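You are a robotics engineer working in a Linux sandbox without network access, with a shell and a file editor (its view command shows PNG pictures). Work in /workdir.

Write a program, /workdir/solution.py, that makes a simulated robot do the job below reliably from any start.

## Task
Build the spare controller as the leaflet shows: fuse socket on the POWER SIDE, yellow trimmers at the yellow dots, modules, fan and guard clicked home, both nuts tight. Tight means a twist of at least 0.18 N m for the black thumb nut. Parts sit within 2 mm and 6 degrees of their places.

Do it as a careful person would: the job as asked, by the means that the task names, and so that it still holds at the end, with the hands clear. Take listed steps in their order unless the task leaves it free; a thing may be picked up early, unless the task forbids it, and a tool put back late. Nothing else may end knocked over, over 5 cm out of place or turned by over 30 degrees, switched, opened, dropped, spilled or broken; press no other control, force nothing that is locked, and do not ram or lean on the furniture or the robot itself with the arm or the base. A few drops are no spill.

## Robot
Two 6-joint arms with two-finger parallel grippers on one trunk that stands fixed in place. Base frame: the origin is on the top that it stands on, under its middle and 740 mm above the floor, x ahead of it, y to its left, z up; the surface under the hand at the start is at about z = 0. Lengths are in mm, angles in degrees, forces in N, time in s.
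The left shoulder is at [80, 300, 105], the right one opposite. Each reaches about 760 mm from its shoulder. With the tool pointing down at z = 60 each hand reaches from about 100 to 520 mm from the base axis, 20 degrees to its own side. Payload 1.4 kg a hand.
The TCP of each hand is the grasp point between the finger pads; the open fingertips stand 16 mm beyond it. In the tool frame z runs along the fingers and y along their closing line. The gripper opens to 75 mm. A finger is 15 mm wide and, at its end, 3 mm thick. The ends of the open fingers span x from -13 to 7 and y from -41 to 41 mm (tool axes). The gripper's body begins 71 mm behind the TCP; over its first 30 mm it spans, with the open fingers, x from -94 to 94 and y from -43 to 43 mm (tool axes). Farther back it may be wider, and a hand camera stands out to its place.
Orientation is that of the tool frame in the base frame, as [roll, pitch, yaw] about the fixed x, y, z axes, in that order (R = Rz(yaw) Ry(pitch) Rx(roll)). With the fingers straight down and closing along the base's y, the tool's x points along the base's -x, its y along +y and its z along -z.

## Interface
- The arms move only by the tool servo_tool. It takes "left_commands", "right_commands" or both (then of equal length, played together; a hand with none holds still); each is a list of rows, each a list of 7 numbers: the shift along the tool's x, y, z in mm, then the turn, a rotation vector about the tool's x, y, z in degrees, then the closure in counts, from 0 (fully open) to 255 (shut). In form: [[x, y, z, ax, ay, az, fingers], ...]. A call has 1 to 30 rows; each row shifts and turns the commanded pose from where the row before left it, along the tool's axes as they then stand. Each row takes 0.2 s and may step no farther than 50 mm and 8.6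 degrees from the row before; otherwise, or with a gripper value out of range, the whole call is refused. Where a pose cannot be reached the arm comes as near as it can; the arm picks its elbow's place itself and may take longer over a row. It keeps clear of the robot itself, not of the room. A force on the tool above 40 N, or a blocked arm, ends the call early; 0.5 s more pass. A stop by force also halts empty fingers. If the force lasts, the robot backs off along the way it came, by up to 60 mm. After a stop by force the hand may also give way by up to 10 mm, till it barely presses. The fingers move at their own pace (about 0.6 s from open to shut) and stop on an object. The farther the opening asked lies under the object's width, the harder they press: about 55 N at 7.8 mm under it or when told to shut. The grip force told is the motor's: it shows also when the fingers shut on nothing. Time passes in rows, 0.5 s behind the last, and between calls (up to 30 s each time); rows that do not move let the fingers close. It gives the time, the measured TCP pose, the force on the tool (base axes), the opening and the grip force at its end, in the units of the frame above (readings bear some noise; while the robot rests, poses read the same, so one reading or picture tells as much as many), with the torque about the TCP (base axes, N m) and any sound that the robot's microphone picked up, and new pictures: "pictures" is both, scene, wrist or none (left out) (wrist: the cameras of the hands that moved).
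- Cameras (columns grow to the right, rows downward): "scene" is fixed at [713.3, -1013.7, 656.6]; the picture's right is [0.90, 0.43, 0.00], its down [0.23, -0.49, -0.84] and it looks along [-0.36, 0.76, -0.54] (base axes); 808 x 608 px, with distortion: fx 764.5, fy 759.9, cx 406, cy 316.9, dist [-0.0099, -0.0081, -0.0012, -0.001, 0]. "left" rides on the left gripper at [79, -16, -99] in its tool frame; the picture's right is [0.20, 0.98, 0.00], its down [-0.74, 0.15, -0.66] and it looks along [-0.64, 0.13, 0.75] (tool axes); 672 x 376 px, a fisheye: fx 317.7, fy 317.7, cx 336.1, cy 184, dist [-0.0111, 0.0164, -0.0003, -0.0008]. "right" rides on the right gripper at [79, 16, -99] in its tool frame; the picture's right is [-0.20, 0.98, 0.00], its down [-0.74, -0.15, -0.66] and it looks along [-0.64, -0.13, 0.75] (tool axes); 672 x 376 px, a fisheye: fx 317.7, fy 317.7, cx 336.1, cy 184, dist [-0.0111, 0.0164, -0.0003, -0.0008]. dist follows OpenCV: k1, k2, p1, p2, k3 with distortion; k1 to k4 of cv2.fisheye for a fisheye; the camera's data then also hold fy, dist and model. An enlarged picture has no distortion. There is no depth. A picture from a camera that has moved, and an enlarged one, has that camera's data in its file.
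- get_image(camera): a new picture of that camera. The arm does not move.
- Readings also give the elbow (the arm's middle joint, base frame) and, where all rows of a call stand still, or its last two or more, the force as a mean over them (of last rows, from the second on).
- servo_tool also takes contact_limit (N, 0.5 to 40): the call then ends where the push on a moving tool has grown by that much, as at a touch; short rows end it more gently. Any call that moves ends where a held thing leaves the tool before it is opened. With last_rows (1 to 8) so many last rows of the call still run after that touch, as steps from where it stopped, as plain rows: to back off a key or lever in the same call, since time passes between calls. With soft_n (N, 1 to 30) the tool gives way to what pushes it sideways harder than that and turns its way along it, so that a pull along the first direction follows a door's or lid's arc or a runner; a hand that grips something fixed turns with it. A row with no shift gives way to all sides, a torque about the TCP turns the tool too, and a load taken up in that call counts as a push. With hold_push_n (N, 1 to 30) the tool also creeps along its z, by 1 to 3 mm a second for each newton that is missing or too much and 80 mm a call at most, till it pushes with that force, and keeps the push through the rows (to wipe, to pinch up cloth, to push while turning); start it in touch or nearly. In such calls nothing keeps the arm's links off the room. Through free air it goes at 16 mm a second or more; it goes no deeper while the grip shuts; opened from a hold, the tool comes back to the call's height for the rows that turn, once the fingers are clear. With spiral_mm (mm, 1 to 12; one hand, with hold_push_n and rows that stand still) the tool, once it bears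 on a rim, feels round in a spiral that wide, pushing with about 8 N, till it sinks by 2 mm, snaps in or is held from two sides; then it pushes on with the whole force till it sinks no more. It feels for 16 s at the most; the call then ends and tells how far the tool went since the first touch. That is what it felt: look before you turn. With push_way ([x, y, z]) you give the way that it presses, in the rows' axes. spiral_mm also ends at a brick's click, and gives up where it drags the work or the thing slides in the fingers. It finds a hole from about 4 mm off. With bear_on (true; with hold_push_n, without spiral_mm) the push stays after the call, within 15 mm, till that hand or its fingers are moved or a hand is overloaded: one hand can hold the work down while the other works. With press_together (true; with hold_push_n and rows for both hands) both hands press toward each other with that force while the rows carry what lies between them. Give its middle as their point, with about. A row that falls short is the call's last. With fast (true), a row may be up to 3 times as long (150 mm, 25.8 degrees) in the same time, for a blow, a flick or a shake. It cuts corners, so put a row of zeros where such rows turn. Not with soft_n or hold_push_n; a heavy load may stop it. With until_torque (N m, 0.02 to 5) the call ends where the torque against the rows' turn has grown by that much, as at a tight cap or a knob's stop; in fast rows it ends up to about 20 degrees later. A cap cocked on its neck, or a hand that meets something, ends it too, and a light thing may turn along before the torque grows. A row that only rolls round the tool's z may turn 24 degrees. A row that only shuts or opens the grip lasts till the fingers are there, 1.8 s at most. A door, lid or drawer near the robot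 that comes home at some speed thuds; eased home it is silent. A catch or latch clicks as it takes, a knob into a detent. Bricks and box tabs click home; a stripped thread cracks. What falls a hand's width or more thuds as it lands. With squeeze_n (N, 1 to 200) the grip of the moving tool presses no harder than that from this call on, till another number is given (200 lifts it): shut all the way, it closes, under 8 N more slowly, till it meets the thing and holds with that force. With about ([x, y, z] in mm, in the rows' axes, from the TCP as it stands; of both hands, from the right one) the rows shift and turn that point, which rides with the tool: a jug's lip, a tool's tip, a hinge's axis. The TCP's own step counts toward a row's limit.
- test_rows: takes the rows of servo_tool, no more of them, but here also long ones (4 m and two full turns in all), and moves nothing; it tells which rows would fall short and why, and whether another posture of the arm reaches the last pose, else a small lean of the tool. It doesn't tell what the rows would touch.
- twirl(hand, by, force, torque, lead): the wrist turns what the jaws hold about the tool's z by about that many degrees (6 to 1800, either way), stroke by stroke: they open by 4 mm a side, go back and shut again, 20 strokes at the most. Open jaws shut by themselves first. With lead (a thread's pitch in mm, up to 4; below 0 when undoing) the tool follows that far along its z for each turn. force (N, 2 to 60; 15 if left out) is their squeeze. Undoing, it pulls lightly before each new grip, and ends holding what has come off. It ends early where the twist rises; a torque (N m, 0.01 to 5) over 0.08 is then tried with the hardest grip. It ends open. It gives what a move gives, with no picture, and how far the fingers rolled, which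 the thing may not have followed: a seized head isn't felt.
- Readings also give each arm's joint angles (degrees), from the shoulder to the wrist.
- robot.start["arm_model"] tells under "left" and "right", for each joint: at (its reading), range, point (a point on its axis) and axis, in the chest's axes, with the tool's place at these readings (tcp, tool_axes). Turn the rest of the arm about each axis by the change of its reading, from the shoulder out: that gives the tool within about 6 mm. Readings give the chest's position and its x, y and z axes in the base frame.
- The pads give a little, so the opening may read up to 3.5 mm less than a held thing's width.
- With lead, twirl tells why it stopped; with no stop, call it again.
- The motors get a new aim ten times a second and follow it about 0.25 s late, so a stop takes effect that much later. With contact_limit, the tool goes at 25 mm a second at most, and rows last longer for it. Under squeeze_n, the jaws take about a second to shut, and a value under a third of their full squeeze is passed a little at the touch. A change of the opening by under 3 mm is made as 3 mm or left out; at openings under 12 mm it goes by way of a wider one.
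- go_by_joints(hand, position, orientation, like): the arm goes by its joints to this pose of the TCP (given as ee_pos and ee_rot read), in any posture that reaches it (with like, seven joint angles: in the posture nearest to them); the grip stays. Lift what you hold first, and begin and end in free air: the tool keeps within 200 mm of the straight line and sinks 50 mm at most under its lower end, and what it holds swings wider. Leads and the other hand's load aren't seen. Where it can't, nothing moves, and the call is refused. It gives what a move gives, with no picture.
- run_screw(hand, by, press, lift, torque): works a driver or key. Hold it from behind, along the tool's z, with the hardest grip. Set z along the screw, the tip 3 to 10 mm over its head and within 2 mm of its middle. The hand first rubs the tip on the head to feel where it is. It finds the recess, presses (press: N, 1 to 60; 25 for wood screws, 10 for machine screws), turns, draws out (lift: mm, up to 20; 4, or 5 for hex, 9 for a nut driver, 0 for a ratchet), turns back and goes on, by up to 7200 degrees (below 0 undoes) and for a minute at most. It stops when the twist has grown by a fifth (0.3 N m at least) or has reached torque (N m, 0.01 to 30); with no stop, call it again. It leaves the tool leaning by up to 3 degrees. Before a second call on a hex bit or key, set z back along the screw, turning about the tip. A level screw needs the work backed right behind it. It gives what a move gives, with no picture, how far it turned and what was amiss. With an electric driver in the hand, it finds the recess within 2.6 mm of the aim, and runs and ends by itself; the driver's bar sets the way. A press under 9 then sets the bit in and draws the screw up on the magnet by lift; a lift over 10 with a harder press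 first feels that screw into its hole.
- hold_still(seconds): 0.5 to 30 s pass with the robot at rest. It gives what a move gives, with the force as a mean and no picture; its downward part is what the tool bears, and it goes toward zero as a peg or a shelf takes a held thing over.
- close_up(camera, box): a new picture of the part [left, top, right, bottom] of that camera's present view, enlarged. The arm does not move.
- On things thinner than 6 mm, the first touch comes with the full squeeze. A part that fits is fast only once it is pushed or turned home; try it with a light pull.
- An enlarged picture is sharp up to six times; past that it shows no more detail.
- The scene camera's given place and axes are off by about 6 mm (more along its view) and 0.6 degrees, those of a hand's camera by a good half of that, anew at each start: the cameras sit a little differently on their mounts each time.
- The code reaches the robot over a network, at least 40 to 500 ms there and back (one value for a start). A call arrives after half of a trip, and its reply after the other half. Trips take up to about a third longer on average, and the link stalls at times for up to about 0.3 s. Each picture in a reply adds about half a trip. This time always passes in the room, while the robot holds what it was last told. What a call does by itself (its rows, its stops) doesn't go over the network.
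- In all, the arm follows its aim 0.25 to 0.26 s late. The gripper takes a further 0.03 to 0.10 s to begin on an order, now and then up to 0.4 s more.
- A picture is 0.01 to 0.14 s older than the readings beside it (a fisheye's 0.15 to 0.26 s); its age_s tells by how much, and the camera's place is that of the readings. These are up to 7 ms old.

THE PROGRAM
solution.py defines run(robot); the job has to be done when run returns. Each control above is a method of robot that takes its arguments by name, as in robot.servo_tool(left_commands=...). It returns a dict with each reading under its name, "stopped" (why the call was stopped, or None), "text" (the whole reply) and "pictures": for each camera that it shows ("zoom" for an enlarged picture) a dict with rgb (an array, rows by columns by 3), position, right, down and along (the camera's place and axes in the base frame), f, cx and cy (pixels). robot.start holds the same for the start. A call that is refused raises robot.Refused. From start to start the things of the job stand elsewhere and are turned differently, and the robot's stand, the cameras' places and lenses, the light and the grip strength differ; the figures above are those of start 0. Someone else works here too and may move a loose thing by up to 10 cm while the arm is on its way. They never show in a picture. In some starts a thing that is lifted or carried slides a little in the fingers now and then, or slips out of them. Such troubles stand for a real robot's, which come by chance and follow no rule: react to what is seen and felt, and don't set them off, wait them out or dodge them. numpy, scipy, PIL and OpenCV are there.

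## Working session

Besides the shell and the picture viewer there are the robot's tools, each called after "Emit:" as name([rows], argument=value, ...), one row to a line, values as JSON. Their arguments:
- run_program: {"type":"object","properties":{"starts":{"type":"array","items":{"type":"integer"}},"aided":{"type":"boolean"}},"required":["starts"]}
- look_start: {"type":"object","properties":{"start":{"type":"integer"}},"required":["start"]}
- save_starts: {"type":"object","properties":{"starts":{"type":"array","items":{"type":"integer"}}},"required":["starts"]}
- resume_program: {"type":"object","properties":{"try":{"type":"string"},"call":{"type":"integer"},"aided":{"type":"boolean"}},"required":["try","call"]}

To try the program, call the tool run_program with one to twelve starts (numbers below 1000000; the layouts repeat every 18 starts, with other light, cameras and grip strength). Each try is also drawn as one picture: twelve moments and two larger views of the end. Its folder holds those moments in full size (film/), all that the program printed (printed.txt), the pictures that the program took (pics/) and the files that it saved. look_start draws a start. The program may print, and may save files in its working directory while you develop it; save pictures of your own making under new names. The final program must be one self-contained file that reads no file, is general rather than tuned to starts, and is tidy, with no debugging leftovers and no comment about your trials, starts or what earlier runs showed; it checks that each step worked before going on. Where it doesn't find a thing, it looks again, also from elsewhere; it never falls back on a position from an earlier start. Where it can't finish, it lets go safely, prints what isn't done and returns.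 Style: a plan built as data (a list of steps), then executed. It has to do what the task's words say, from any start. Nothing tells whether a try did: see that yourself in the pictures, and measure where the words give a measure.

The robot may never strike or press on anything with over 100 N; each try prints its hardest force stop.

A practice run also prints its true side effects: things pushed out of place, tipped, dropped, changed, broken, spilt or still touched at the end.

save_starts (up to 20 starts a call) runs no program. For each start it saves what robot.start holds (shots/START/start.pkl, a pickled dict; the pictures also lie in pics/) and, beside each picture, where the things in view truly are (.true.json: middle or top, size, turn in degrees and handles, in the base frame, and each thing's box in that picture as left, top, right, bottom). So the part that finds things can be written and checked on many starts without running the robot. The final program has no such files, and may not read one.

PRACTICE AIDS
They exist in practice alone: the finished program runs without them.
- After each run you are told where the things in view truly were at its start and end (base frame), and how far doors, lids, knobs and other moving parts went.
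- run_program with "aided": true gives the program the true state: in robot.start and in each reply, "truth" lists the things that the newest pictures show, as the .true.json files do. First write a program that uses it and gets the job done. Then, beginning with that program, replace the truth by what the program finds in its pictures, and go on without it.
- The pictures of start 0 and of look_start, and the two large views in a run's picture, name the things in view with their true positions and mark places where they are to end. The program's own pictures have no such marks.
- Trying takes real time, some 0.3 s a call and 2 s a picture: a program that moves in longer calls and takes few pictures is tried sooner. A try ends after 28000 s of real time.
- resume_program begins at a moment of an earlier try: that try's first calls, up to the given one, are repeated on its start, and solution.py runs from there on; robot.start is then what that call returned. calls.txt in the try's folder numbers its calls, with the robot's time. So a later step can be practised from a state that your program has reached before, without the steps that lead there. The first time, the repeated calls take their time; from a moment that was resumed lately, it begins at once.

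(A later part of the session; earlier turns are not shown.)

```bash
cd /workdir; wc -l src/*.py dev/*.py; cat solution.py
```

```text
    78 src/a_head.py
   147 src/b_shape.py
   143 src/c_parts.py
   349 src/d_view.py
   231 src/e_arm.py
   170 src/f_bench.py
    32 src/g_calibration.py
   182 src/h_plan.py
    79 src/i_move.py
   170 src/j_look.py
    82 src/k_handle.py
   115 src/l_fit.py
    67 src/m_job.py
    55 dev/ba.py
    36 dev/ba2.py
    23 dev/fit1.py
    27 dev/kin.py
    84 dev/lib.py
    59 dev/models.py
     9 dev/rec.py
    43 dev/sv.py
    91 dev/xlib.py
  2272 total
import sys; sys.path.insert(0,'/workdir/dev')
from lib import *
def run(robot):
    job=restore('023_start11',113,Counted(robot))
    for step in PLAN[2:10]: job.fit(step)
```

```bash
cd /workdir; cat src/a_head.py src/b_shape.py src/c_parts.py
```

```text
"""Builds the spare controller as its leaflet shows.

Every part is found by fitting a model of it to the pictures. A planner chains grasps and
stopovers until a part can be set on its seat from above. Lengths are in mm, angles in degrees.
"""
import itertools
from dataclasses import dataclass
from functools import cache, cached_property

import cv2
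import numpy as np
from scipy.optimize import least_squares
from scipy.spatial.transform import Rotation

# ---------------------------------------------------------------- poses

UP = np.array([0.0, 0.0, 1.0])
inv = np.linalg.inv
norm = np.linalg.norm


def pose(shift=(0, 0, 0), turn=(0, 0, 0)):
    """A 4 x 4 pose from a shift and a rotation vector."""
    matrix = np.eye(4)
    matrix[:3, :3] = cv2.Rodrigues(np.radians(np.asarray(turn, float)))[0]
    matrix[:3, 3] = shift
    return matrix


def spin(x=0, y=0, z=0):
    return pose(turn=(x, y, z))


def moved(frame, shift):
    """The same pose, shifted along the outer axes."""
    return pose(shift) @ frame


def placed(frame, point):
    """The same attitude at another point."""
    return moved(frame, np.asarray(point) - frame[:3, 3])


def turn_of(frame):
    return np.degrees(Rotation.from_matrix(frame[:3, :3]).as_rotvec())


def heading(vector):
    return np.degrees(np.arctan2(vector[1], vector[0]))


def angle_between(a, b):
    return np.degrees(np.arctan2(norm(np.cross(a, b)), np.dot(a, b)))


def carry(frame, points):
    """Points, given in a frame or a stack of frames, in the outer axes."""
    points = np.asarray(points, float)
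    if frame.ndim == 2:
        return points @ frame[:3, :3].T + frame[:3, 3]
    return points @ frame[:, :3, :3].transpose(0, 2, 1) + frame[:, None, :3, 3]


def offset(frame, target):
    """Shift and turn, in the outer axes, that take a frame to a target."""
    return np.r_[target[:3, 3] - frame[:3, 3], turn_of(target @ inv(frame))]


def nudged(frame, step):
    """The inverse of offset."""
    return placed(spin(*step[3:]) @ frame, frame[:3, 3] + step[:3])


def aligning(a, b):
    """The least turn that lays direction a along direction b."""
    axis = np.cross(a, b)
    return spin(*axis / (norm(axis) + 1e-12) * angle_between(a, b))


# ---------------------------------------------------------------- shapes

# Each paint's hue and its spread, and the ranges of its saturation and of its brightness over the bench's.
PAINTS = {
    "bench": (-50, 2, 0.22, 0.42, -0.8, 0.1),
    "wood": (-68, 2, 0.22, 0.5, 0.33, 1.2),
    "paper": (-60, 10, 0.03, 0.17, -0.1, 1.5),
    "black": (-40, 15, -0.12, 0.14, -3.0, -0.3),
    "metal": (-40, 10, -0.1, 0.12, -0.6, 1.5),
    "white": (-40, 10, -0.05, 0.08, 0.0, 1.5),
    "blue": (154, 4, 0.3, 0.7, -0.7, 0.7),
    "board": (212, 3, 0.25, 1.2, -1.2, 0.4),
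    "green": (222, 5, 0.5, 1.4, -1.2, 0.5),
    "red": (-8, 4, 0.55, 1.6, -1.2, 0.5),
    "purple": (53, 7, 0.28, 1.1, -1.4, 0.6),
    "navy": (123, 6, 0.3, 1.1, -1.2, 0.6),
    "yellow": (-79, 3, 0.55, 1.5, -0.8, 0.7),
    "any": (0, 1e3, -9, 9, -9, 9),
    "other": (0, 1e3, -9, 9, -9, 9),
}
PAINT = {name: number for number, name in enumerate(PAINTS)}
ANY = PAINT["any"]


@dataclass
class Solid:
    """A convex body between two outlines, each counter-clockwise as seen from the top."""
    foot: np.ndarray
    top: np.ndarray
    paint: str
    rounding: float = 0.0


def prism(outline, z, paint, rounding=0.0):
    foot, top = (np.c_[outline, np.full(len(outline), height)] for height in z)
    return Solid(foot, top, paint, rounding)


def span(half, middle=0.0):
    return middle - half, middle + half


def box(x, y, z, paint, rounding=0.0):
    return prism([(x[0], y[0]), (x[1], y[0]), (x[1], y[1]), (x[0], y[1])], z, paint, rounding)


def rod(x, y, radius, z, paint, sides=12, start=0.0):
    angles = np.radians(start + np.arange(sides) * 360 / sides)
    return prism(np.c_[x + radius * np.cos(angles), y + radius * np.sin(angles)], z, paint)


def dot(x, y, radius, z, paint, sides=12):
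    """A round mark or hole in a face at height z."""
    return rod(x, y, radius, (z - 0.05, z + 0.02), paint, sides)


def walls(x, y, thick, z, paint):
    return [box(x, (y[0], y[0] + thick), z, paint), box(x, (y[1] - thick, y[1]), z, paint),
            box((x[0], x[0] + thick), y, z, paint), box((x[1] - thick, x[1]), y, z, paint)]


def shifted(frame, solid):
    return Solid(carry(frame, solid.foot), carry(frame, solid.top), solid.paint)


class Shape:
    """Painted convex solids, with their faces as planes and their edges as segments."""

    def __init__(self, solids):
        self.solids = solids
        normals, points, paints, first, edges, sides, rounding = [], [], [], [], [], [], []
        for solid in solids:
            count, start = len(solid.foot), len(normals)
            first.append(start)
            for i in range(count):
                j = (i + 1) % count
                normals.append(np.cross(solid.top[j] - solid.foot[i], solid.top[i] - solid.foot[j]))
                points.append((solid.top[i] + solid.top[j] + solid.foot[i] + solid.foot[j]) / 4)
                edges += [(solid.foot[i], solid.foot[j]), (solid.top[i], solid.top[j]),
                          (solid.foot[j], solid.top[j])]
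                sides += [(start + i, start + count), (start + i, start + count + 1),
                          (start + i, start + j)]
            for ring, sign in ((solid.foot, -1), (solid.top, 1)):
                normals.append(sign * np.cross(ring, np.roll(ring, -1, 0)).sum(0))
                points.append(ring.mean(0))
            paints += [PAINT[solid.paint]] * (count + 2)
            rounding += [solid.rounding] * 3 * count
        self.normals = np.array(normals) / norm(normals, axis=1)[:, None]
        self.levels = (self.normals * points).sum(1)
        self.paints, self.first = np.array(paints), np.array(first + [len(normals)])
        self.edges, self.sides, self.rounding = np.array(edges), np.array(sides), np.array(rounding)
        corners = [np.r_[solid.foot, solid.top] for solid in solids]
        self.bounds = np.array([(points.min(0), points.max(0)) for points in corners])
        self.corners = np.concatenate(corners)
        self.middle = (self.corners.min(0) + self.corners.max(0)) / 2
        self.radius = norm(self.corners - self.middle, axis=1).max()

    def cast(self, eye, rays):
        """For unit rays from the eye: how far each goes, and the face that it meets (or -1)."""
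        depth, face = np.full(len(rays), np.inf), np.full(len(rays), -1)
        middles = self.bounds.mean(1) - eye
        reach = (middles ** 2).sum(1) - (np.ptp(self.bounds, axis=1) ** 2).sum(1) / 4
        near = (middles @ rays.T) ** 2 >= reach[:, None]
        gaps = self.levels - self.normals @ eye
        for start, end, aimed in zip(self.first, self.first[1:], near):
            aimed = np.flatnonzero(aimed)
            slope = rays[aimed] @ self.normals[start:end].T + 1e-12
            cut = gaps[start:end] / slope
            entries = np.where(slope < 0, cut, -np.inf)
            entry = entries.max(1)
            hit = (entry < np.where(slope > 0, cut, np.inf).min(1)) & (entry > 0)
            hit &= entry < depth[aimed]
            depth[aimed[hit]], face[aimed[hit]] = entry[hit], start + entries[hit].argmax(1)
        return depth, face

    def skin(self, pitch):
        """Points no farther apart than the pitch all over the faces, and the normal at each."""
        points, faces = [], []
        for solid, first in zip(self.solids, self.first):
            count = len(solid.foot)
            for i in range(count):
                j = (i + 1) % count
                patches = [(i, solid.foot[i], solid.foot[j], solid.top[i], solid.top[j])]
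                if i < count // 2 - 1:
                    patches += [(count + k, ring[i], ring[j], ring[-1 - i], ring[-1 - j])
                                for k, ring in enumerate((solid.foot, solid.top))]
                for face, a, b, c, d in patches:
                    u, v = (np.linspace(0, 1, int(np.ceil(norm(sides, axis=1).max() / pitch)) + 1)[:, None]
                            for sides in ([b - a, d - c], [c - a, d - b]))
                    near, far = a + u * (b - a), c + u * (d - c)
                    points += list((near + v[:, None] * (far - near)).reshape(-1, 3))
                    faces += [first + face] * len(u) * len(v)
        return np.array(points), self.normals[faces]

    def edge_points(self, edge, share, eye):
        """Points along edges, where their rounding shows them to the eye."""
        start, end = self.edges[edge, 0], self.edges[edge, 1]
        points = start + (end - start) * share[:, None]
        normals = self.normals[self.sides[edge]]
        outward = normals.sum(1)
        across = np.cross(end - start, points - eye)
        across *= np.sign((across * outward).sum(1))[:, None]
        facing = (normals * (eye - points)[:, None]).sum(2) > 0
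        shown = np.where(facing.all(1)[:, None], outward, across)
        shown /= norm(shown, axis=1)[:, None] + 1e-9
        return points + self.rounding[edge, None] * (shown - outward)


# ---------------------------------------------------------------- the kit

STUD_X, STUD_TOP, RIM, POST_TOP, BOARD_TOP, SOCKET_TOP, HOOD_TOP = 68, 66, 15.5, 9.6, 1.6, 8.2, 34.7
DRIVER_SOCKETS = [(26 * column, 27) for column in range(-2, 3)]
RADIO_SOCKET, TERMINAL_SOCKET, FUSE_SOCKET = (46, -32), (0, -35), (-46, -33)


def socket(middle, half_x, half_y, paint="black"):
    return walls(span(half_x + 2.64, middle[0]), span(half_y + 2.62, middle[1]), 2.23,
                 (BOARD_TOP, SOCKET_TOP), paint)


def both(x):
    return -x, x


BASE = Shape([
    box(span(83), span(53), (0, 3), "blue"), *walls(span(83), span(53), 3, (0, RIM), "blue"),
    box(span(105), span(12), (0, 3.2), "blue"),
    *[rod(x, y, 5, (3, POST_TOP), "blue") for x in (-70, 0, 70) for y in both(40)],
    *[rod(x, 0, 4.6, (3, 6.2), "metal") for x in both(95)],
    *[rod(x, 0, 2.45, z, paint, 8) for x in both(STUD_X)
      for z, paint in (((3, 55), "any"), ((55, STUD_TOP), "metal"))]])
BOARD = Shape([
    box(span(78), span(48), (0, BOARD_TOP), "board"),
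    *[wall for middle in DRIVER_SOCKETS for wall in socket(middle, 6, 8.5)],
    *socket(RADIO_SOCKET, 9, 6), *socket(TERMINAL_SOCKET, 10, 4, "green"), *socket(FUSE_SOCKET, 8, 2),
    *[dot(x, 10.9, 2.7, BOARD_TOP, "yellow", 8) for x, _ in DRIVER_SOCKETS],
    *[dot(x, 0, 3.2, BOARD_TOP, "any") for x in both(STUD_X)],
    box(span(7, 38), span(7, -7), (BOARD_TOP, 2.8), "black"),
    *[rod(x, -8, 3.5, z, paint) for x in (-34, -46)
      for z, paint in (((BOARD_TOP, 9.4), "black"), ((9.4, 9.6), "metal"))],
    box(span(15), span(6.9, -8), (BOARD_TOP, 3.6), "metal"),
    *[box(span(0.78, x), span(6.9, -8), (BOARD_TOP, 19.4), "metal") for x in np.linspace(-14.25, 14.25, 7)]])
DRIVER = Shape([
    box(span(6.1), span(8.5), (0, 9), "black", 0.6), box(span(8.1), span(11.05), (9, 11), "purple", 0.2),
    box(span(6.95), span(7.08, 3), (11, 14), "metal"),
    *[box(span(0.75, x), span(7.08, 3), (11, 24.1), "metal") for x in np.linspace(-6.2, 6.2, 5)],
    box(span(3.55), span(2.6, -8), (11, 14.9), "yellow", 0.5)])
RADIO = Shape([
    box(span(9), span(6), (0, 9), "black", 1.0), box(span(12.5), span(8), (9, 11.1), "navy", 0.3),
    box(span(9), span(6.2), (11.1, 20.1), "metal", 0.8)])
TERMINAL = Shape([
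    box(span(10), span(4), (0, 7.7), "green", 1.0), box(span(11), span(6.5), (7.7, 21.7), "green", 1.0),
    *[rod(x, 0, 1.75, (21.7, 22.5), "metal", 8) for x in (-7.5, -2.5, 2.5, 7.5)]])
FUSE = Shape([box(span(8), span(2.05), (0, 7.7), "red", 0.7), box(span(9.5), span(3.5), (7.7, 20.7), "red", 0.7)])
HOOD = Shape([
    box(span(83), span(53), (0, HOOD_TOP), "blue"), *walls(span(28.3), span(28.3), 2.9, (HOOD_TOP, 44.4), "blue"),
    dot(0, 0, 22, HOOD_TOP, "black", 24), *[dot(x, 0, 3.3, HOOD_TOP, "any") for x in both(STUD_X)]])
FAN = Shape([
    prism([(-22, -25), (22, -25), (25, -22), (25, 22), (22, 25), (-22, 25), (-25, 22), (-25, -22)],
          (0, 19.2), "black"), dot(0, 0, 9.2, 19.2, "white", 16)])
GUARD = Shape([
    box(span(28), span(28), (0, 9.5), "white"),
    *[box(span(4.37, 11.22 * x), span(4.37, 11.22 * y), (9.45, 9.52), "any")
      for x, y in itertools.product((-1.5, -0.5, 0.5, 1.5), repeat=2)]])
NUT = Shape([
    rod(0, 0, 6, (0, 3), "any", 8), rod(0, 0, 13.3, (3, 14.7), "black", 8, 22.5),
    dot(0, 0, 4.3, 14.7, "white"), dot(0, 0, 2.85, 14.73, "black")])
TRAY, RAIL = (Shape([box(span(x), span(y), (0, 11.9), "any"), box(span(x), span(y), (11.9, 12), "wood")])
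              for x, y in ((95, 55), (45, 6)))
LEAFLET = Shape([shifted(spin(x=63), box(span(210), (0, 297), (-2, 0), "paper"))])
# The room that the leaflet's stand and the wall behind it take up.
BACKDROP = Shape([box(span(210), (10 * step, 195), (0, 20 * step + 15), "other") for step in range(14)]
                 + [box(span(3000), (200, 600), (0, 1000), "other")])


@dataclass
class Pinch:
    """Where the fingers may close on a part: their axis, and the box that the fingertips keep to."""
    axis: int
    x: tuple
    y: tuple
    z: tuple


@dataclass(eq=False)
class Kind:
    """A kind of part. Its frame stands at the middle of its underside, as it is when fitted."""
    name: str
    shape: Shape
    key: str                # the paint by which it is spotted
    symmetry: int = 1       # how often it looks the same in a full turn
    count: int = 1
    pinches: tuple = ()
    lying: tuple = ()       # how else than upright it may be laid down
    fallen: tuple = ()      # how else it may come to rest
    lean: float = 0.0       # how far from upright it may be let go, and still stand
    floor: float = None     # the height at which other things may lie in it or on it

    @property
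    def rests(self):
        return [np.eye(4), *self.lying]

    @property
    def turns(self):
        return [spin(z=360 * step / self.symmetry) for step in range(self.symmetry)]

    def resting(self, attitude, point, level=0.0):
        """Its pose in this attitude, with its middle over a point and its foot on a level."""
        frame = placed(attitude, (0, 0, 0))
        middle, corners = carry(frame, self.shape.middle), carry(frame, self.shape.corners)
        return moved(frame, (*(point[:2] - middle[:2]), level - corners[:, 2].min()))

    def attitudes(self, step):
        """Every way in which it may rest, turned in such steps."""
        return [spin(z=yaw) @ rest for number, rest in enumerate([*self.rests, *self.fallen])
                for yaw in np.arange(0, 360 / (1 if number else self.symmetry), step)]

    def apart(self, a, b):
        """The angle between two of its poses, as far as they can be told apart."""
        return min(norm(turn_of(inv(a) @ b @ turn)) for turn in self.turns)


ON_FLANK, ON_END_OR_HEAD = (spin(x=90),), (spin(y=90), spin(x=180))
KINDS = {kind.name: kind for kind in [
    Kind("base", BASE, "blue", 2, floor=3),
    Kind("leaflet", LEAFLET, "paper"),
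    Kind("tray", TRAY, "wood", 2, floor=8),
    Kind("rail", RAIL, "wood", 2, count=2),
    Kind("board", BOARD, "board", floor=BOARD_TOP, pinches=(
        Pinch(0, span(15), span(6, -8), (4.5, 19)), Pinch(1, span(6), span(6.9, -8), (4.5, 19)))),
    Kind("driver", DRIVER, "purple", count=5, lying=(spin(y=94), spin(y=-94)),
         fallen=(spin(x=94), spin(x=-94), spin(x=180)), lean=10, pinches=(
        Pinch(0, span(7), span(5.5, 3), (13, 24)), Pinch(1, span(4.5), span(7.1, 3), (16.5, 27)),
        Pinch(1, span(5), span(11), (4, 16)), Pinch(2, span(4.5), span(5.5, 3), (0, 24.1)))),
    Kind("radio", RADIO, "navy", 2, lying=ON_FLANK, fallen=ON_END_OR_HEAD, lean=8, pinches=(
        Pinch(0, span(9), span(4.5), (12.8, 23)), Pinch(1, span(5.5), span(6.2), (12.8, 22)),
        Pinch(0, span(12.5), span(5), (4, 16)), Pinch(2, span(5.5), span(4.5), (0, 20.1)))),
    Kind("terminal block", TERMINAL, "green", 2, lying=ON_FLANK, fallen=ON_END_OR_HEAD, lean=6, pinches=(
        Pinch(0, span(11), span(4), (11, 20)), Pinch(1, span(5.5), span(6.5), (10.5, 20)),
        Pinch(2, span(5.5), span(4), (0, 22)))),
    Kind("fuse", FUSE, "red", 2, lying=ON_FLANK, fallen=ON_END_OR_HEAD, lean=6, pinches=(
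        Pinch(0, span(9.5), span(2.3), (10.5, 19)), Pinch(1, span(5.5), span(3.5), (10, 19)),
        Pinch(2, span(5.5), span(2.3), (0, 20.7)))),
    Kind("hood", HOOD, "blue", 2, floor=HOOD_TOP, pinches=(
        Pinch(0, span(28.3), span(9), (36.5, 44)), Pinch(1, span(9), span(28.3), (36.5, 44)))),
    Kind("fan", FAN, "black", 4, pinches=(Pinch(0, span(25), span(9), (11.5, 19)),)),
    Kind("guard", GUARD, "white", 4, pinches=(Pinch(0, span(28), span(9), (2, 9.5)),)),
    Kind("nut", NUT, "black", 8, count=2, pinches=(Pinch(0, span(12.4), span(6), (4, 14)),)),
]}
```

```bash
cd /workdir; cat src/d_view.py
```

```text
# ---------------------------------------------------------------- pictures

def tones(rgb):
    """Log brightness, redness and blueness."""
    logs = np.log(np.asarray(rgb, np.float32) + 10)
    return np.stack([logs.mean(-1), logs[..., 0] - logs[..., 1], logs[..., 2] - logs[..., 1]], -1)


def grey_tone(rgb):
    """The tone of a grey as bright as the bench, which is the one large brown thing in view."""
    tone = tones(rgb[::4, ::4]).reshape(-1, 3)
    brown = (abs(tone[:, 1] - 0.23) < 0.13) & (abs(tone[:, 2] + 0.3) < 0.15)
    return np.median(tone[brown], 0) + (0, -0.21, 0.25) if brown.mean() > 0.05 else None


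def likeness(tone, paint):
    """From 0 to 1, how well tones go with a paint, or each with its own paint."""
    hue, spread, pale, deep, dark, bright = np.moveaxis(np.float32(list(PAINTS.values()))[paint], -1, 0)
    light, red, blue = np.moveaxis(tone, -1, 0)
    cosine, sine = np.cos(np.radians(hue)), np.sin(np.radians(hue))
    along, across = red * cosine + blue * sine, blue * cosine - red * sine
    nearest = np.clip(along, pale, deep)
    miss = (across / (0.035 + np.radians(spread) * abs(nearest))) ** 2 + ((along - nearest) / 0.05) ** 2
    return (1 + (miss + ((light - np.clip(light, dark, bright)) / 0.15) ** 2) / 6) ** -2


def bench_light(rgb, grey):
    """For every eighth pixel: its brightness over the grey's, and whether it has the bench's hue."""
    tone = tones(rgb[::8, ::8]) - grey
    return tone[..., 0], likeness(tone * (0.2, 1, 1), PAINT["bench"]) > 0.8


def exposed(rgb, grey):
    """A camera's grey at the exposure of this picture, as far as the bench in it tells."""
    light, bench = bench_light(rgb, grey)
    return grey + (np.median(light[bench]) if bench.mean() > 0.1 else 0, 0, 0)


def evenly_lit(rgb, grey):
    """A wide picture without the slow changes of the light on the bench."""
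    light, bench = np.float32(bench_light(rgb, grey))
    light = cv2.GaussianBlur(bench * light, (0, 0), 9) / (cv2.GaussianBlur(bench, (0, 0), 9) + 0.02)
    return rgb * cv2.resize(np.exp(-light), rgb.shape[1::-1])[..., None]


def camera_pose(picture):
    frame = pose(picture["position"])
    frame[:3, :3] = Rotation.from_matrix(
        np.c_[picture["right"], picture["down"], picture["along"]]).as_matrix()
    return frame


def lens_matrix(picture, zoom=1.0):
    focal, cx, cy = (picture[name] * zoom for name in ("f", "cx", "cy"))
    return np.array([[focal, 0, cx - 0.5], [0, focal, cy - 0.5], [0, 0, 1]])


def scene_view(robot, zoom=2.5):
    """The scene camera's whole view, pieced together from enlarged tiles."""
    scene = robot.get_image(camera="scene")["pictures"]["scene"]
    size = np.array(scene["rgb"].shape[1::-1])
    tile, whole = (size * 0.36).astype(int), np.zeros((*(size[::-1] * zoom).astype(int), 3), np.uint8)
    for corner in itertools.product(*np.linspace(0, size - tile, 3).astype(int).T):
        part = robot.close_up(camera="scene", box=np.r_[corner, corner + tile].tolist())["pictures"]["zoom"]
        gain = np.median(scene["rgb"][corner[1]:, corner[0]:][:tile[1], :tile[0]]) / np.median(part["rgb"])
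        turn = (inv(camera_pose(scene)) @ camera_pose(part))[:3, :3]
        cv2.warpPerspective(cv2.convertScaleAbs(part["rgb"], alpha=gain),
                            lens_matrix(scene, zoom) @ turn @ inv(lens_matrix(part)), whole.shape[1::-1],
                            whole, cv2.INTER_LINEAR, cv2.BORDER_TRANSPARENT)
    grey = grey_tone(scene["rgb"])
    picture = {name: scene[name] * zoom for name in ("f", "cx", "cy")}
    return View(dict(picture, rgb=evenly_lit(whole, grey)), camera_pose(scene), grey)


def lookup(image, pixels):
    """Interpolated values of an image at an array of pixel places."""
    flat = np.float32(pixels).reshape(len(pixels), -1, 2)
    values = cv2.remap(image, flat, None, cv2.INTER_LINEAR, borderMode=cv2.BORDER_REPLICATE)
    return values.reshape(pixels.shape[:-1] + image.shape[2:])


def paint_over(image, points, value, margin):
    """Fills the hull of these points, and a margin round it."""
    hull = np.int32(np.round(cv2.convexHull(np.float32(points)) * 16))
    cv2.fillConvexPoly(image, hull, float(value), shift=4)
    if margin >= 0.5:
        cv2.polylines(image, [hull], True, float(value), int(round(2 * margin)), shift=4)


def best_step(rates, worth, gaps, merits, strengths, reach, prior, expected):
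    """Slides a model's edges onto those found near them, from many starts at once, and keeps the best."""
    worth = worth * 60 / len(worth)
    scatter = np.linalg.cholesky(inv(rates.T @ rates / len(rates) * 30 / reach ** 2 + prior))
    products = (rates[:, :, None] * rates[:, None]).reshape(-1, 36)
    random, step = np.random.default_rng(0), np.zeros(6)
    for starts, width in ((80, 1.0), (40, 0.6)) if reach > 4 else ((1, 0.0),):
        steps = step + width * (random.normal(size=(starts, 6)) @ scatter.T) * np.linspace(0, 1.5, starts)[:, None]
        for tolerance in np.maximum(np.array([0.4, 0.25, 0.16, 0.12, 0.1, 0.1]) * reach * (0.4 + 0.6 * width), 0.75):
            misses = gaps - (steps @ rates.T)[..., None]
            nearness = 1 / (1 + (misses / tolerance) ** 2)
            choice = (merits * nearness).argmax(2)[..., None]
            gap, miss, near, merit, strength = (
                np.take_along_axis(np.broadcast_to(table, misses.shape), choice, 2)[..., 0]
                for table in (gaps, misses, nearness, merits, strengths))
            trust = worth * strength * near ** 2 / tolerance ** 2
            hessians = (trust @ products).reshape(-1, 6, 6) + prior
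            steps = np.linalg.solve(hessians, (trust * gap @ rates + prior @ expected)[..., None])[..., 0]
        best = ((merit * strength) ** 0.5 * near @ worth - ((steps - expected) @ prior * (steps - expected)).sum(1) / 2).argmax()
        step = steps[best]
    return step, hessians[best], miss[best], strength[best]


@dataclass
class Fit:
    """A shape's pose in a view, with the shares of its edges and paints that bear it out."""
    pose: np.ndarray
    edges: float = 0.0
    paints: float = 0.0
    shown: float = 0.0
    spread: np.ndarray = None

    @property
    def score(self):
        return self.edges * self.paints


class View:
    """An enlarged picture, free of distortion, and the pose of its camera."""

    def __init__(self, picture, camera, grey):
        self.rgb = np.float32(picture["rgb"])
        self.lens = lens_matrix(picture)
        self.focal, self.centre = self.lens[0, 0], self.lens[:2, 2]
        self.size = np.array(self.rgb.shape[1::-1])
        self.camera, self.grey, self.blurs = camera, np.float32(grey), {}
        self.arms, self.blockers = [], []       # the shapes and poses of the arms, and of all that hides things

    @property
    def eye(self):
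        return self.camera[:3, 3]

    def blurred(self, width):
        width = round(float(width), 1)
        if width not in self.blurs:
            self.blurs[width] = cv2.GaussianBlur(self.rgb, (0, 0), width)
        return self.blurs[width]

    def tones_at(self, pixels, blur=0.8):
        return tones(lookup(self.blurred(blur), pixels)) - self.grey

    def project(self, points):
        seen = carry(inv(self.camera), points)
        return self.centre + self.focal * seen[..., :2] / np.maximum(seen[..., 2:], 1)

    def rays(self, pixels):
        rays = np.c_[(pixels - self.centre) / self.focal, np.ones(len(pixels))]
        return rays / norm(rays, axis=1)[:, None] @ self.camera[:3, :3].T

    def on_level(self, pixels, height):
        rays = self.rays(np.atleast_2d(pixels))
        return self.eye + rays * ((height - self.eye[2]) / np.minimum(rays[:, 2:], -1e-3))

    def scale(self, point):
        """Pixels to a millimetre at a point."""
        return self.focal / max(carry(inv(self.camera), point)[2], 1)

    def inside(self, pixels, margin=0):
        return ((pixels >= margin) & (pixels <= self.size - 1 - margin)).all(-1)

    def cast(self, shape, frame, pixels):
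        return shape.cast(carry(inv(frame), self.eye), self.rays(pixels) @ frame[:3, :3])

    def hidden(self, pixels, depth):
        """Where a known thing stands nearer than these depths."""
        covered = np.zeros(len(pixels), bool)
        for shape, frame in self.blockers:
            covered |= self.cast(shape, frame, pixels)[0] < depth
        return covered

    def outline(self, shape, frame, samples):
        """Samples of the edges that show: edge, share along it, normal, and the paint each side."""
        eye = carry(inv(frame), self.eye)
        normals = shape.normals[shape.sides]
        facing = (normals * (eye - shape.edges[:, :1])).sum(2) > 0
        sharp = (normals[:, 0] * normals[:, 1]).sum(1) < 0.6
        ends = self.project(carry(frame, shape.edges.reshape(-1, 3))).reshape(-1, 2, 2)
        lengths = norm(ends[:, 1] - ends[:, 0], axis=1)
        lengths *= (facing[:, 0] != facing[:, 1]) | (facing.all(1) & sharp)
        lengths = np.where(lengths > 1.5, np.minimum(lengths, self.size.max()), 0)
        marks = np.arange(0.5, samples) * lengths.sum() / samples
        edge = np.minimum(np.searchsorted(lengths.cumsum(), marks), len(lengths) - 1)
        share = 1 - (lengths.cumsum()[edge] - marks) / (lengths[edge] + 1e-9)
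        share = np.clip(share, 0.06, 0.94)
        points = shape.edges[edge, 0] + share[:, None] * np.diff(shape.edges[edge], axis=1)[:, 0]
        pixels, depth = self.project(carry(frame, points)), norm(points - eye, axis=1)
        along = (ends[edge, 1] - ends[edge, 0]) / (lengths[edge, None] + 1e-9)
        across = along[:, ::-1] * (1, -1)
        depths, faces = zip(*(self.cast(shape, frame, pixels + side * across) for side in (-0.3, 0.3)))
        slack = 0.25 + 2.5 / self.scale(carry(frame, shape.middle))
        shows = abs(np.minimum(*depths) - depth) < slack
        beside = [self.cast(shape, frame, pixels + side * across) for side in (-2.0, 2.0)]
        paints = np.array([np.where(face < 0, ANY, shape.paints[face]) for _, face in beside]).T
        bend = (shape.normals[faces[0]] * shape.normals[faces[1]]).sum(1)
        step = abs(np.minimum(depths[0], 1e5) - np.minimum(depths[1], 1e5))
        shows &= (paints[:, 0] != paints[:, 1]) | (bend < 0.6) | (step > 2 * slack)
        clear = shows & self.inside(pixels, 3)
        for side in (-3.0, 3.0):
            clear[clear] = ~self.hidden((pixels + side * across)[clear], depth[clear])
        return edge[clear], share[clear], across[clear], paints[clear], clear.sum() / max(shows.sum(), 1)

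    def find_edges(self, pixels, across, paints, reach):
        """Along each normal: how far off the likeliest edges lie, their merits and their strengths."""
        stride = max(1.0, round(reach / 14))
        steps = np.arange(-np.ceil(reach / stride) - 3, np.ceil(reach / stride) + 4) * stride
        lines = pixels[:, None] + steps[:, None] * across[:, None]
        along = 1.5 * stride * across[:, None, ::-1] * (1, -1)
        image = self.blurred(0.7 * stride)
        colours = sum(lookup(image, lines + side * along) for side in (-1, 0, 1)) / 3
        slope = norm(colours[:, 2:] - colours[:, :-2], axis=2) / (colours[:, 1:-1].mean(2) + 40)
        strength = slope[:, 2:-2]
        peak = (strength >= slope[:, 1:-3]) & (strength > slope[:, 3:-1]) & (strength > 0.03)
        tone = tones(colours) - self.grey
        merit = peak * strength / (strength + 0.12)
        differ = paints[:, :1] != paints[:, 1:]
        for side, (own, far) in enumerate(((tone[:, 1:-5], tone[:, 5:-1]), (tone[:, 5:-1], tone[:, 1:-5]))):
            paint = paints[:, side, None]
            good, other = likeness(own, paint), likeness(far, paint)
            merit *= np.where(differ & (paint != ANY), (0.2 + 0.8 * good) * (1 - 0.7 * other), 1)
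        rows = np.arange(len(pixels))[:, None]
        best = np.argsort(-merit * np.exp(-0.5 * (steps[3:-3] / reach) ** 2), 1)[:, :4]
        before, at, after = (slope[rows, best + k] for k in (1, 2, 3))
        fine = np.clip(0.5 * (before - after) / np.minimum(before - 2 * at + after, -1e-6), -0.5, 0.5)
        return steps[3 + best] + fine * stride, merit[rows, best], (merit[rows, best] > 0) * at / (at + 0.12)

    def refine(self, shape, guess, spread, reach, samples=900, axes=np.eye(4)):
        """Fits the shape's edges, within reach (mm) of a guess with this spread (mm, degrees)."""
        pivot = pose(shape.middle)
        axes = np.kron(np.eye(2), axes[:3, :3])
        prior = axes / np.repeat(spread, 6 // len(spread)) ** 2 @ axes.T
        frame, scale = guess, self.scale(carry(guess, shape.middle))
        reach = float(np.clip(reach * scale, 3, 48))
        for reach in [reach] + [r for r in (28, 14, 7) if r < reach] + [3]:
            edge, share, across, paints, shown = self.outline(shape, frame, samples if reach < 4 else min(samples, 350))
            if len(edge) < 15:
                return Fit(guess)
            points = carry(frame, shape.edge_points(edge, share, carry(inv(frame), self.eye)))
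            pixels = self.project(points)
            levers = np.c_[across * self.focal, ((self.centre - pixels) * across).sum(1)] @ self.camera[:3, :3].T
            levers /= carry(inv(self.camera), points)[:, 2:]
            rates = np.c_[levers, np.radians(np.cross(points - carry(frame, shape.middle), levers))]
            worth = np.where(paints[:, 0] != paints[:, 1], 1.0, 0.3)
            step, hessian, miss, strength = best_step(
                rates, worth, *self.find_edges(pixels, across, paints, reach), reach,
                prior, offset(frame @ pivot, guess @ pivot))
            frame = nudged(frame @ pivot, step) @ inv(pivot)
        edges = np.average((abs(miss) < max(1.2, 0.25 * scale)) * np.minimum(strength / 0.45, 1), weights=worth)
        return Fit(frame, edges, self.agreement(shape, frame), shown, inv(hessian))

    def agreement(self, shape, frame):
        """How well the shape's paints show where this pose puts them."""
        corners = self.project(carry(frame, shape.corners))
        low, high = np.clip([corners.min(0), corners.max(0)], 0, self.size - 1)
        pixels = np.stack(np.meshgrid(*np.linspace(low, high, 44).T), -1).reshape(-1, 2)
        depth, face = self.cast(shape, frame, pixels)
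        shows = (face >= 0) & (shape.paints[face] != ANY)
        shows[shows] = ~self.hidden(pixels[shows], depth[shows])
        if shows.sum() < 10:
            return 0.0
        paints = shape.paints[face[shows]]
        good = np.minimum(1.5 * likeness(self.tones_at(pixels[shows]), paints), 1)
        return np.average(good, weights=np.bincount(paints)[paints] ** -0.5)

    def search(self, shape, guesses, reach, cells=26):
        """Slides the shape's painted image over the picture; gives the shifted guesses, best first."""
        middle = carry(guesses[0], shape.middle)
        cell = 2 * shape.radius * self.scale(middle) / cells
        half, slide = cells // 2 + 3, int(np.ceil(reach * self.scale(middle) / cell))
        steps = np.arange(-half - slide, half + slide + 1) * cell
        field_ = self.project(middle) + np.stack(np.meshgrid(steps, steps), -1)
        tone = self.tones_at(field_, max(0.5, 0.25 * cell))
        flat = field_.reshape(-1, 2)
        known = self.inside(flat) & ~self.hidden(flat, norm(middle - self.eye) - shape.radius / 3)
        known = known.reshape(tone.shape[:2])
        paints = np.setdiff1d(shape.paints, ANY)
        maps = {paint: np.float32(known * (np.minimum(1.5 * likeness(tone, paint), 1) - 0.4))
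                for paint in paints}
        own = np.max([maps[paint] for paint in paints], 0)
        window = field_[slide:len(steps) - slide, slide:len(steps) - slide] - self.project(middle)
        results = []
        for guess in guesses:
            anchor = carry(guess, shape.middle)
            face = self.cast(shape, guess, window.reshape(-1, 2) + self.project(anchor))[1]
            drawn = np.where(face < 0, -1, shape.paints[face]).reshape(window.shape[:2])
            halo = np.float32(cv2.dilate(np.uint8(drawn >= 0), np.ones((5, 5))) & (drawn < 0))
            score = -0.4 * cv2.matchTemplate(own, halo / max(halo.sum(), 1), cv2.TM_CCORR)
            areas = {paint: (drawn == paint).sum() for paint in paints}
            total = sum(area ** 0.5 for area in areas.values())
            for paint, area in areas.items():
                if area:
                    mask = np.float32((drawn == paint) / area ** 0.5 / total)
                    score += cv2.matchTemplate(maps[paint], mask, cv2.TM_CCORR)
            row, column = np.unravel_index(score.argmax(), score.shape)
            spot = self.on_level(field_[row + half, column + half], anchor[2])[0]
            results.append((score[row, column], moved(guess, spot - anchor)))
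        return sorted(results, key=lambda result: -result[0])

    def locate(self, kind, guesses, reach, spread, keep=8, apart=20):
        """The best fit of a part that lies within reach of one of these guesses."""
        starts = []
        for score, start in self.search(kind.shape, guesses, reach):
            if score > 0.1 and len(starts) < keep and all(kind.apart(start, other) > apart for other in starts):
                starts.append(start)
        fits = [self.refine(kind.shape, start, spread, 1.5 + kind.shape.radius / 10, 300) for start in starts]
        best = max(fits, key=lambda fit: fit.score, default=Fit(guesses[0]))
        return self.refine(kind.shape, best.pose, spread, 1 + kind.shape.radius / 30) if fits else best

    def covered(self, paints=None, margin=3.0):
        """The pixels that known things take up, or those of their solids that have these paints."""
        mask = np.zeros(self.rgb.shape[:2], np.uint8)
        for shape, frame in self.blockers:
            for solid in shape.solids:
                corners = carry(frame, np.r_[solid.foot, solid.top])
                depth = carry(inv(self.camera), corners)[:, 2] - 40
                if (paints is None or solid.paint in paints) and depth.max() > 0:
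                    cuts = [a + (b - a) * s / (s - t) for a, s in zip(corners[depth > 0], depth[depth > 0])
                            for b, t in zip(corners[depth < 0], depth[depth < 0])]
                    pixels = self.project(np.array([*corners[depth > 0], *cuts]))
                    paint_over(mask, pixels, 1, min(margin * self.focal / (depth.max() + 40), 40))
        return mask > 0

    @cached_property
    def tone(self):
        return tones(self.blurred(0.8)) - self.grey

    @cached_property
    def bench(self):
        return likeness(self.tone, PAINT["bench"])

    def seeds(self, kind):
        """The pixels at the middle of such patches of the kind's paint as no known thing explains."""
        alike = "other", kind.key, {"green": "board", "white": "metal"}.get(kind.key)
        mask = likeness(self.tone, PAINT[kind.key]) > np.maximum(self.bench, 0.5)
        mask = np.uint8(mask & ~self.covered(alike))
        mask = cv2.morphologyEx(mask, cv2.MORPH_CLOSE, np.ones((7, 7)))
        _, _, boxes, middles = cv2.connectedComponentsWithStats(mask)
        sizes = [area / (self.scale(point) * kind.shape.radius) ** 2
                 for area, point in zip(boxes[:, 4], self.on_level(middles, 0))]
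        return [middles[i] for i in np.argsort(sizes)[::-1] if i and 0.025 < sizes[i] < 6]
```

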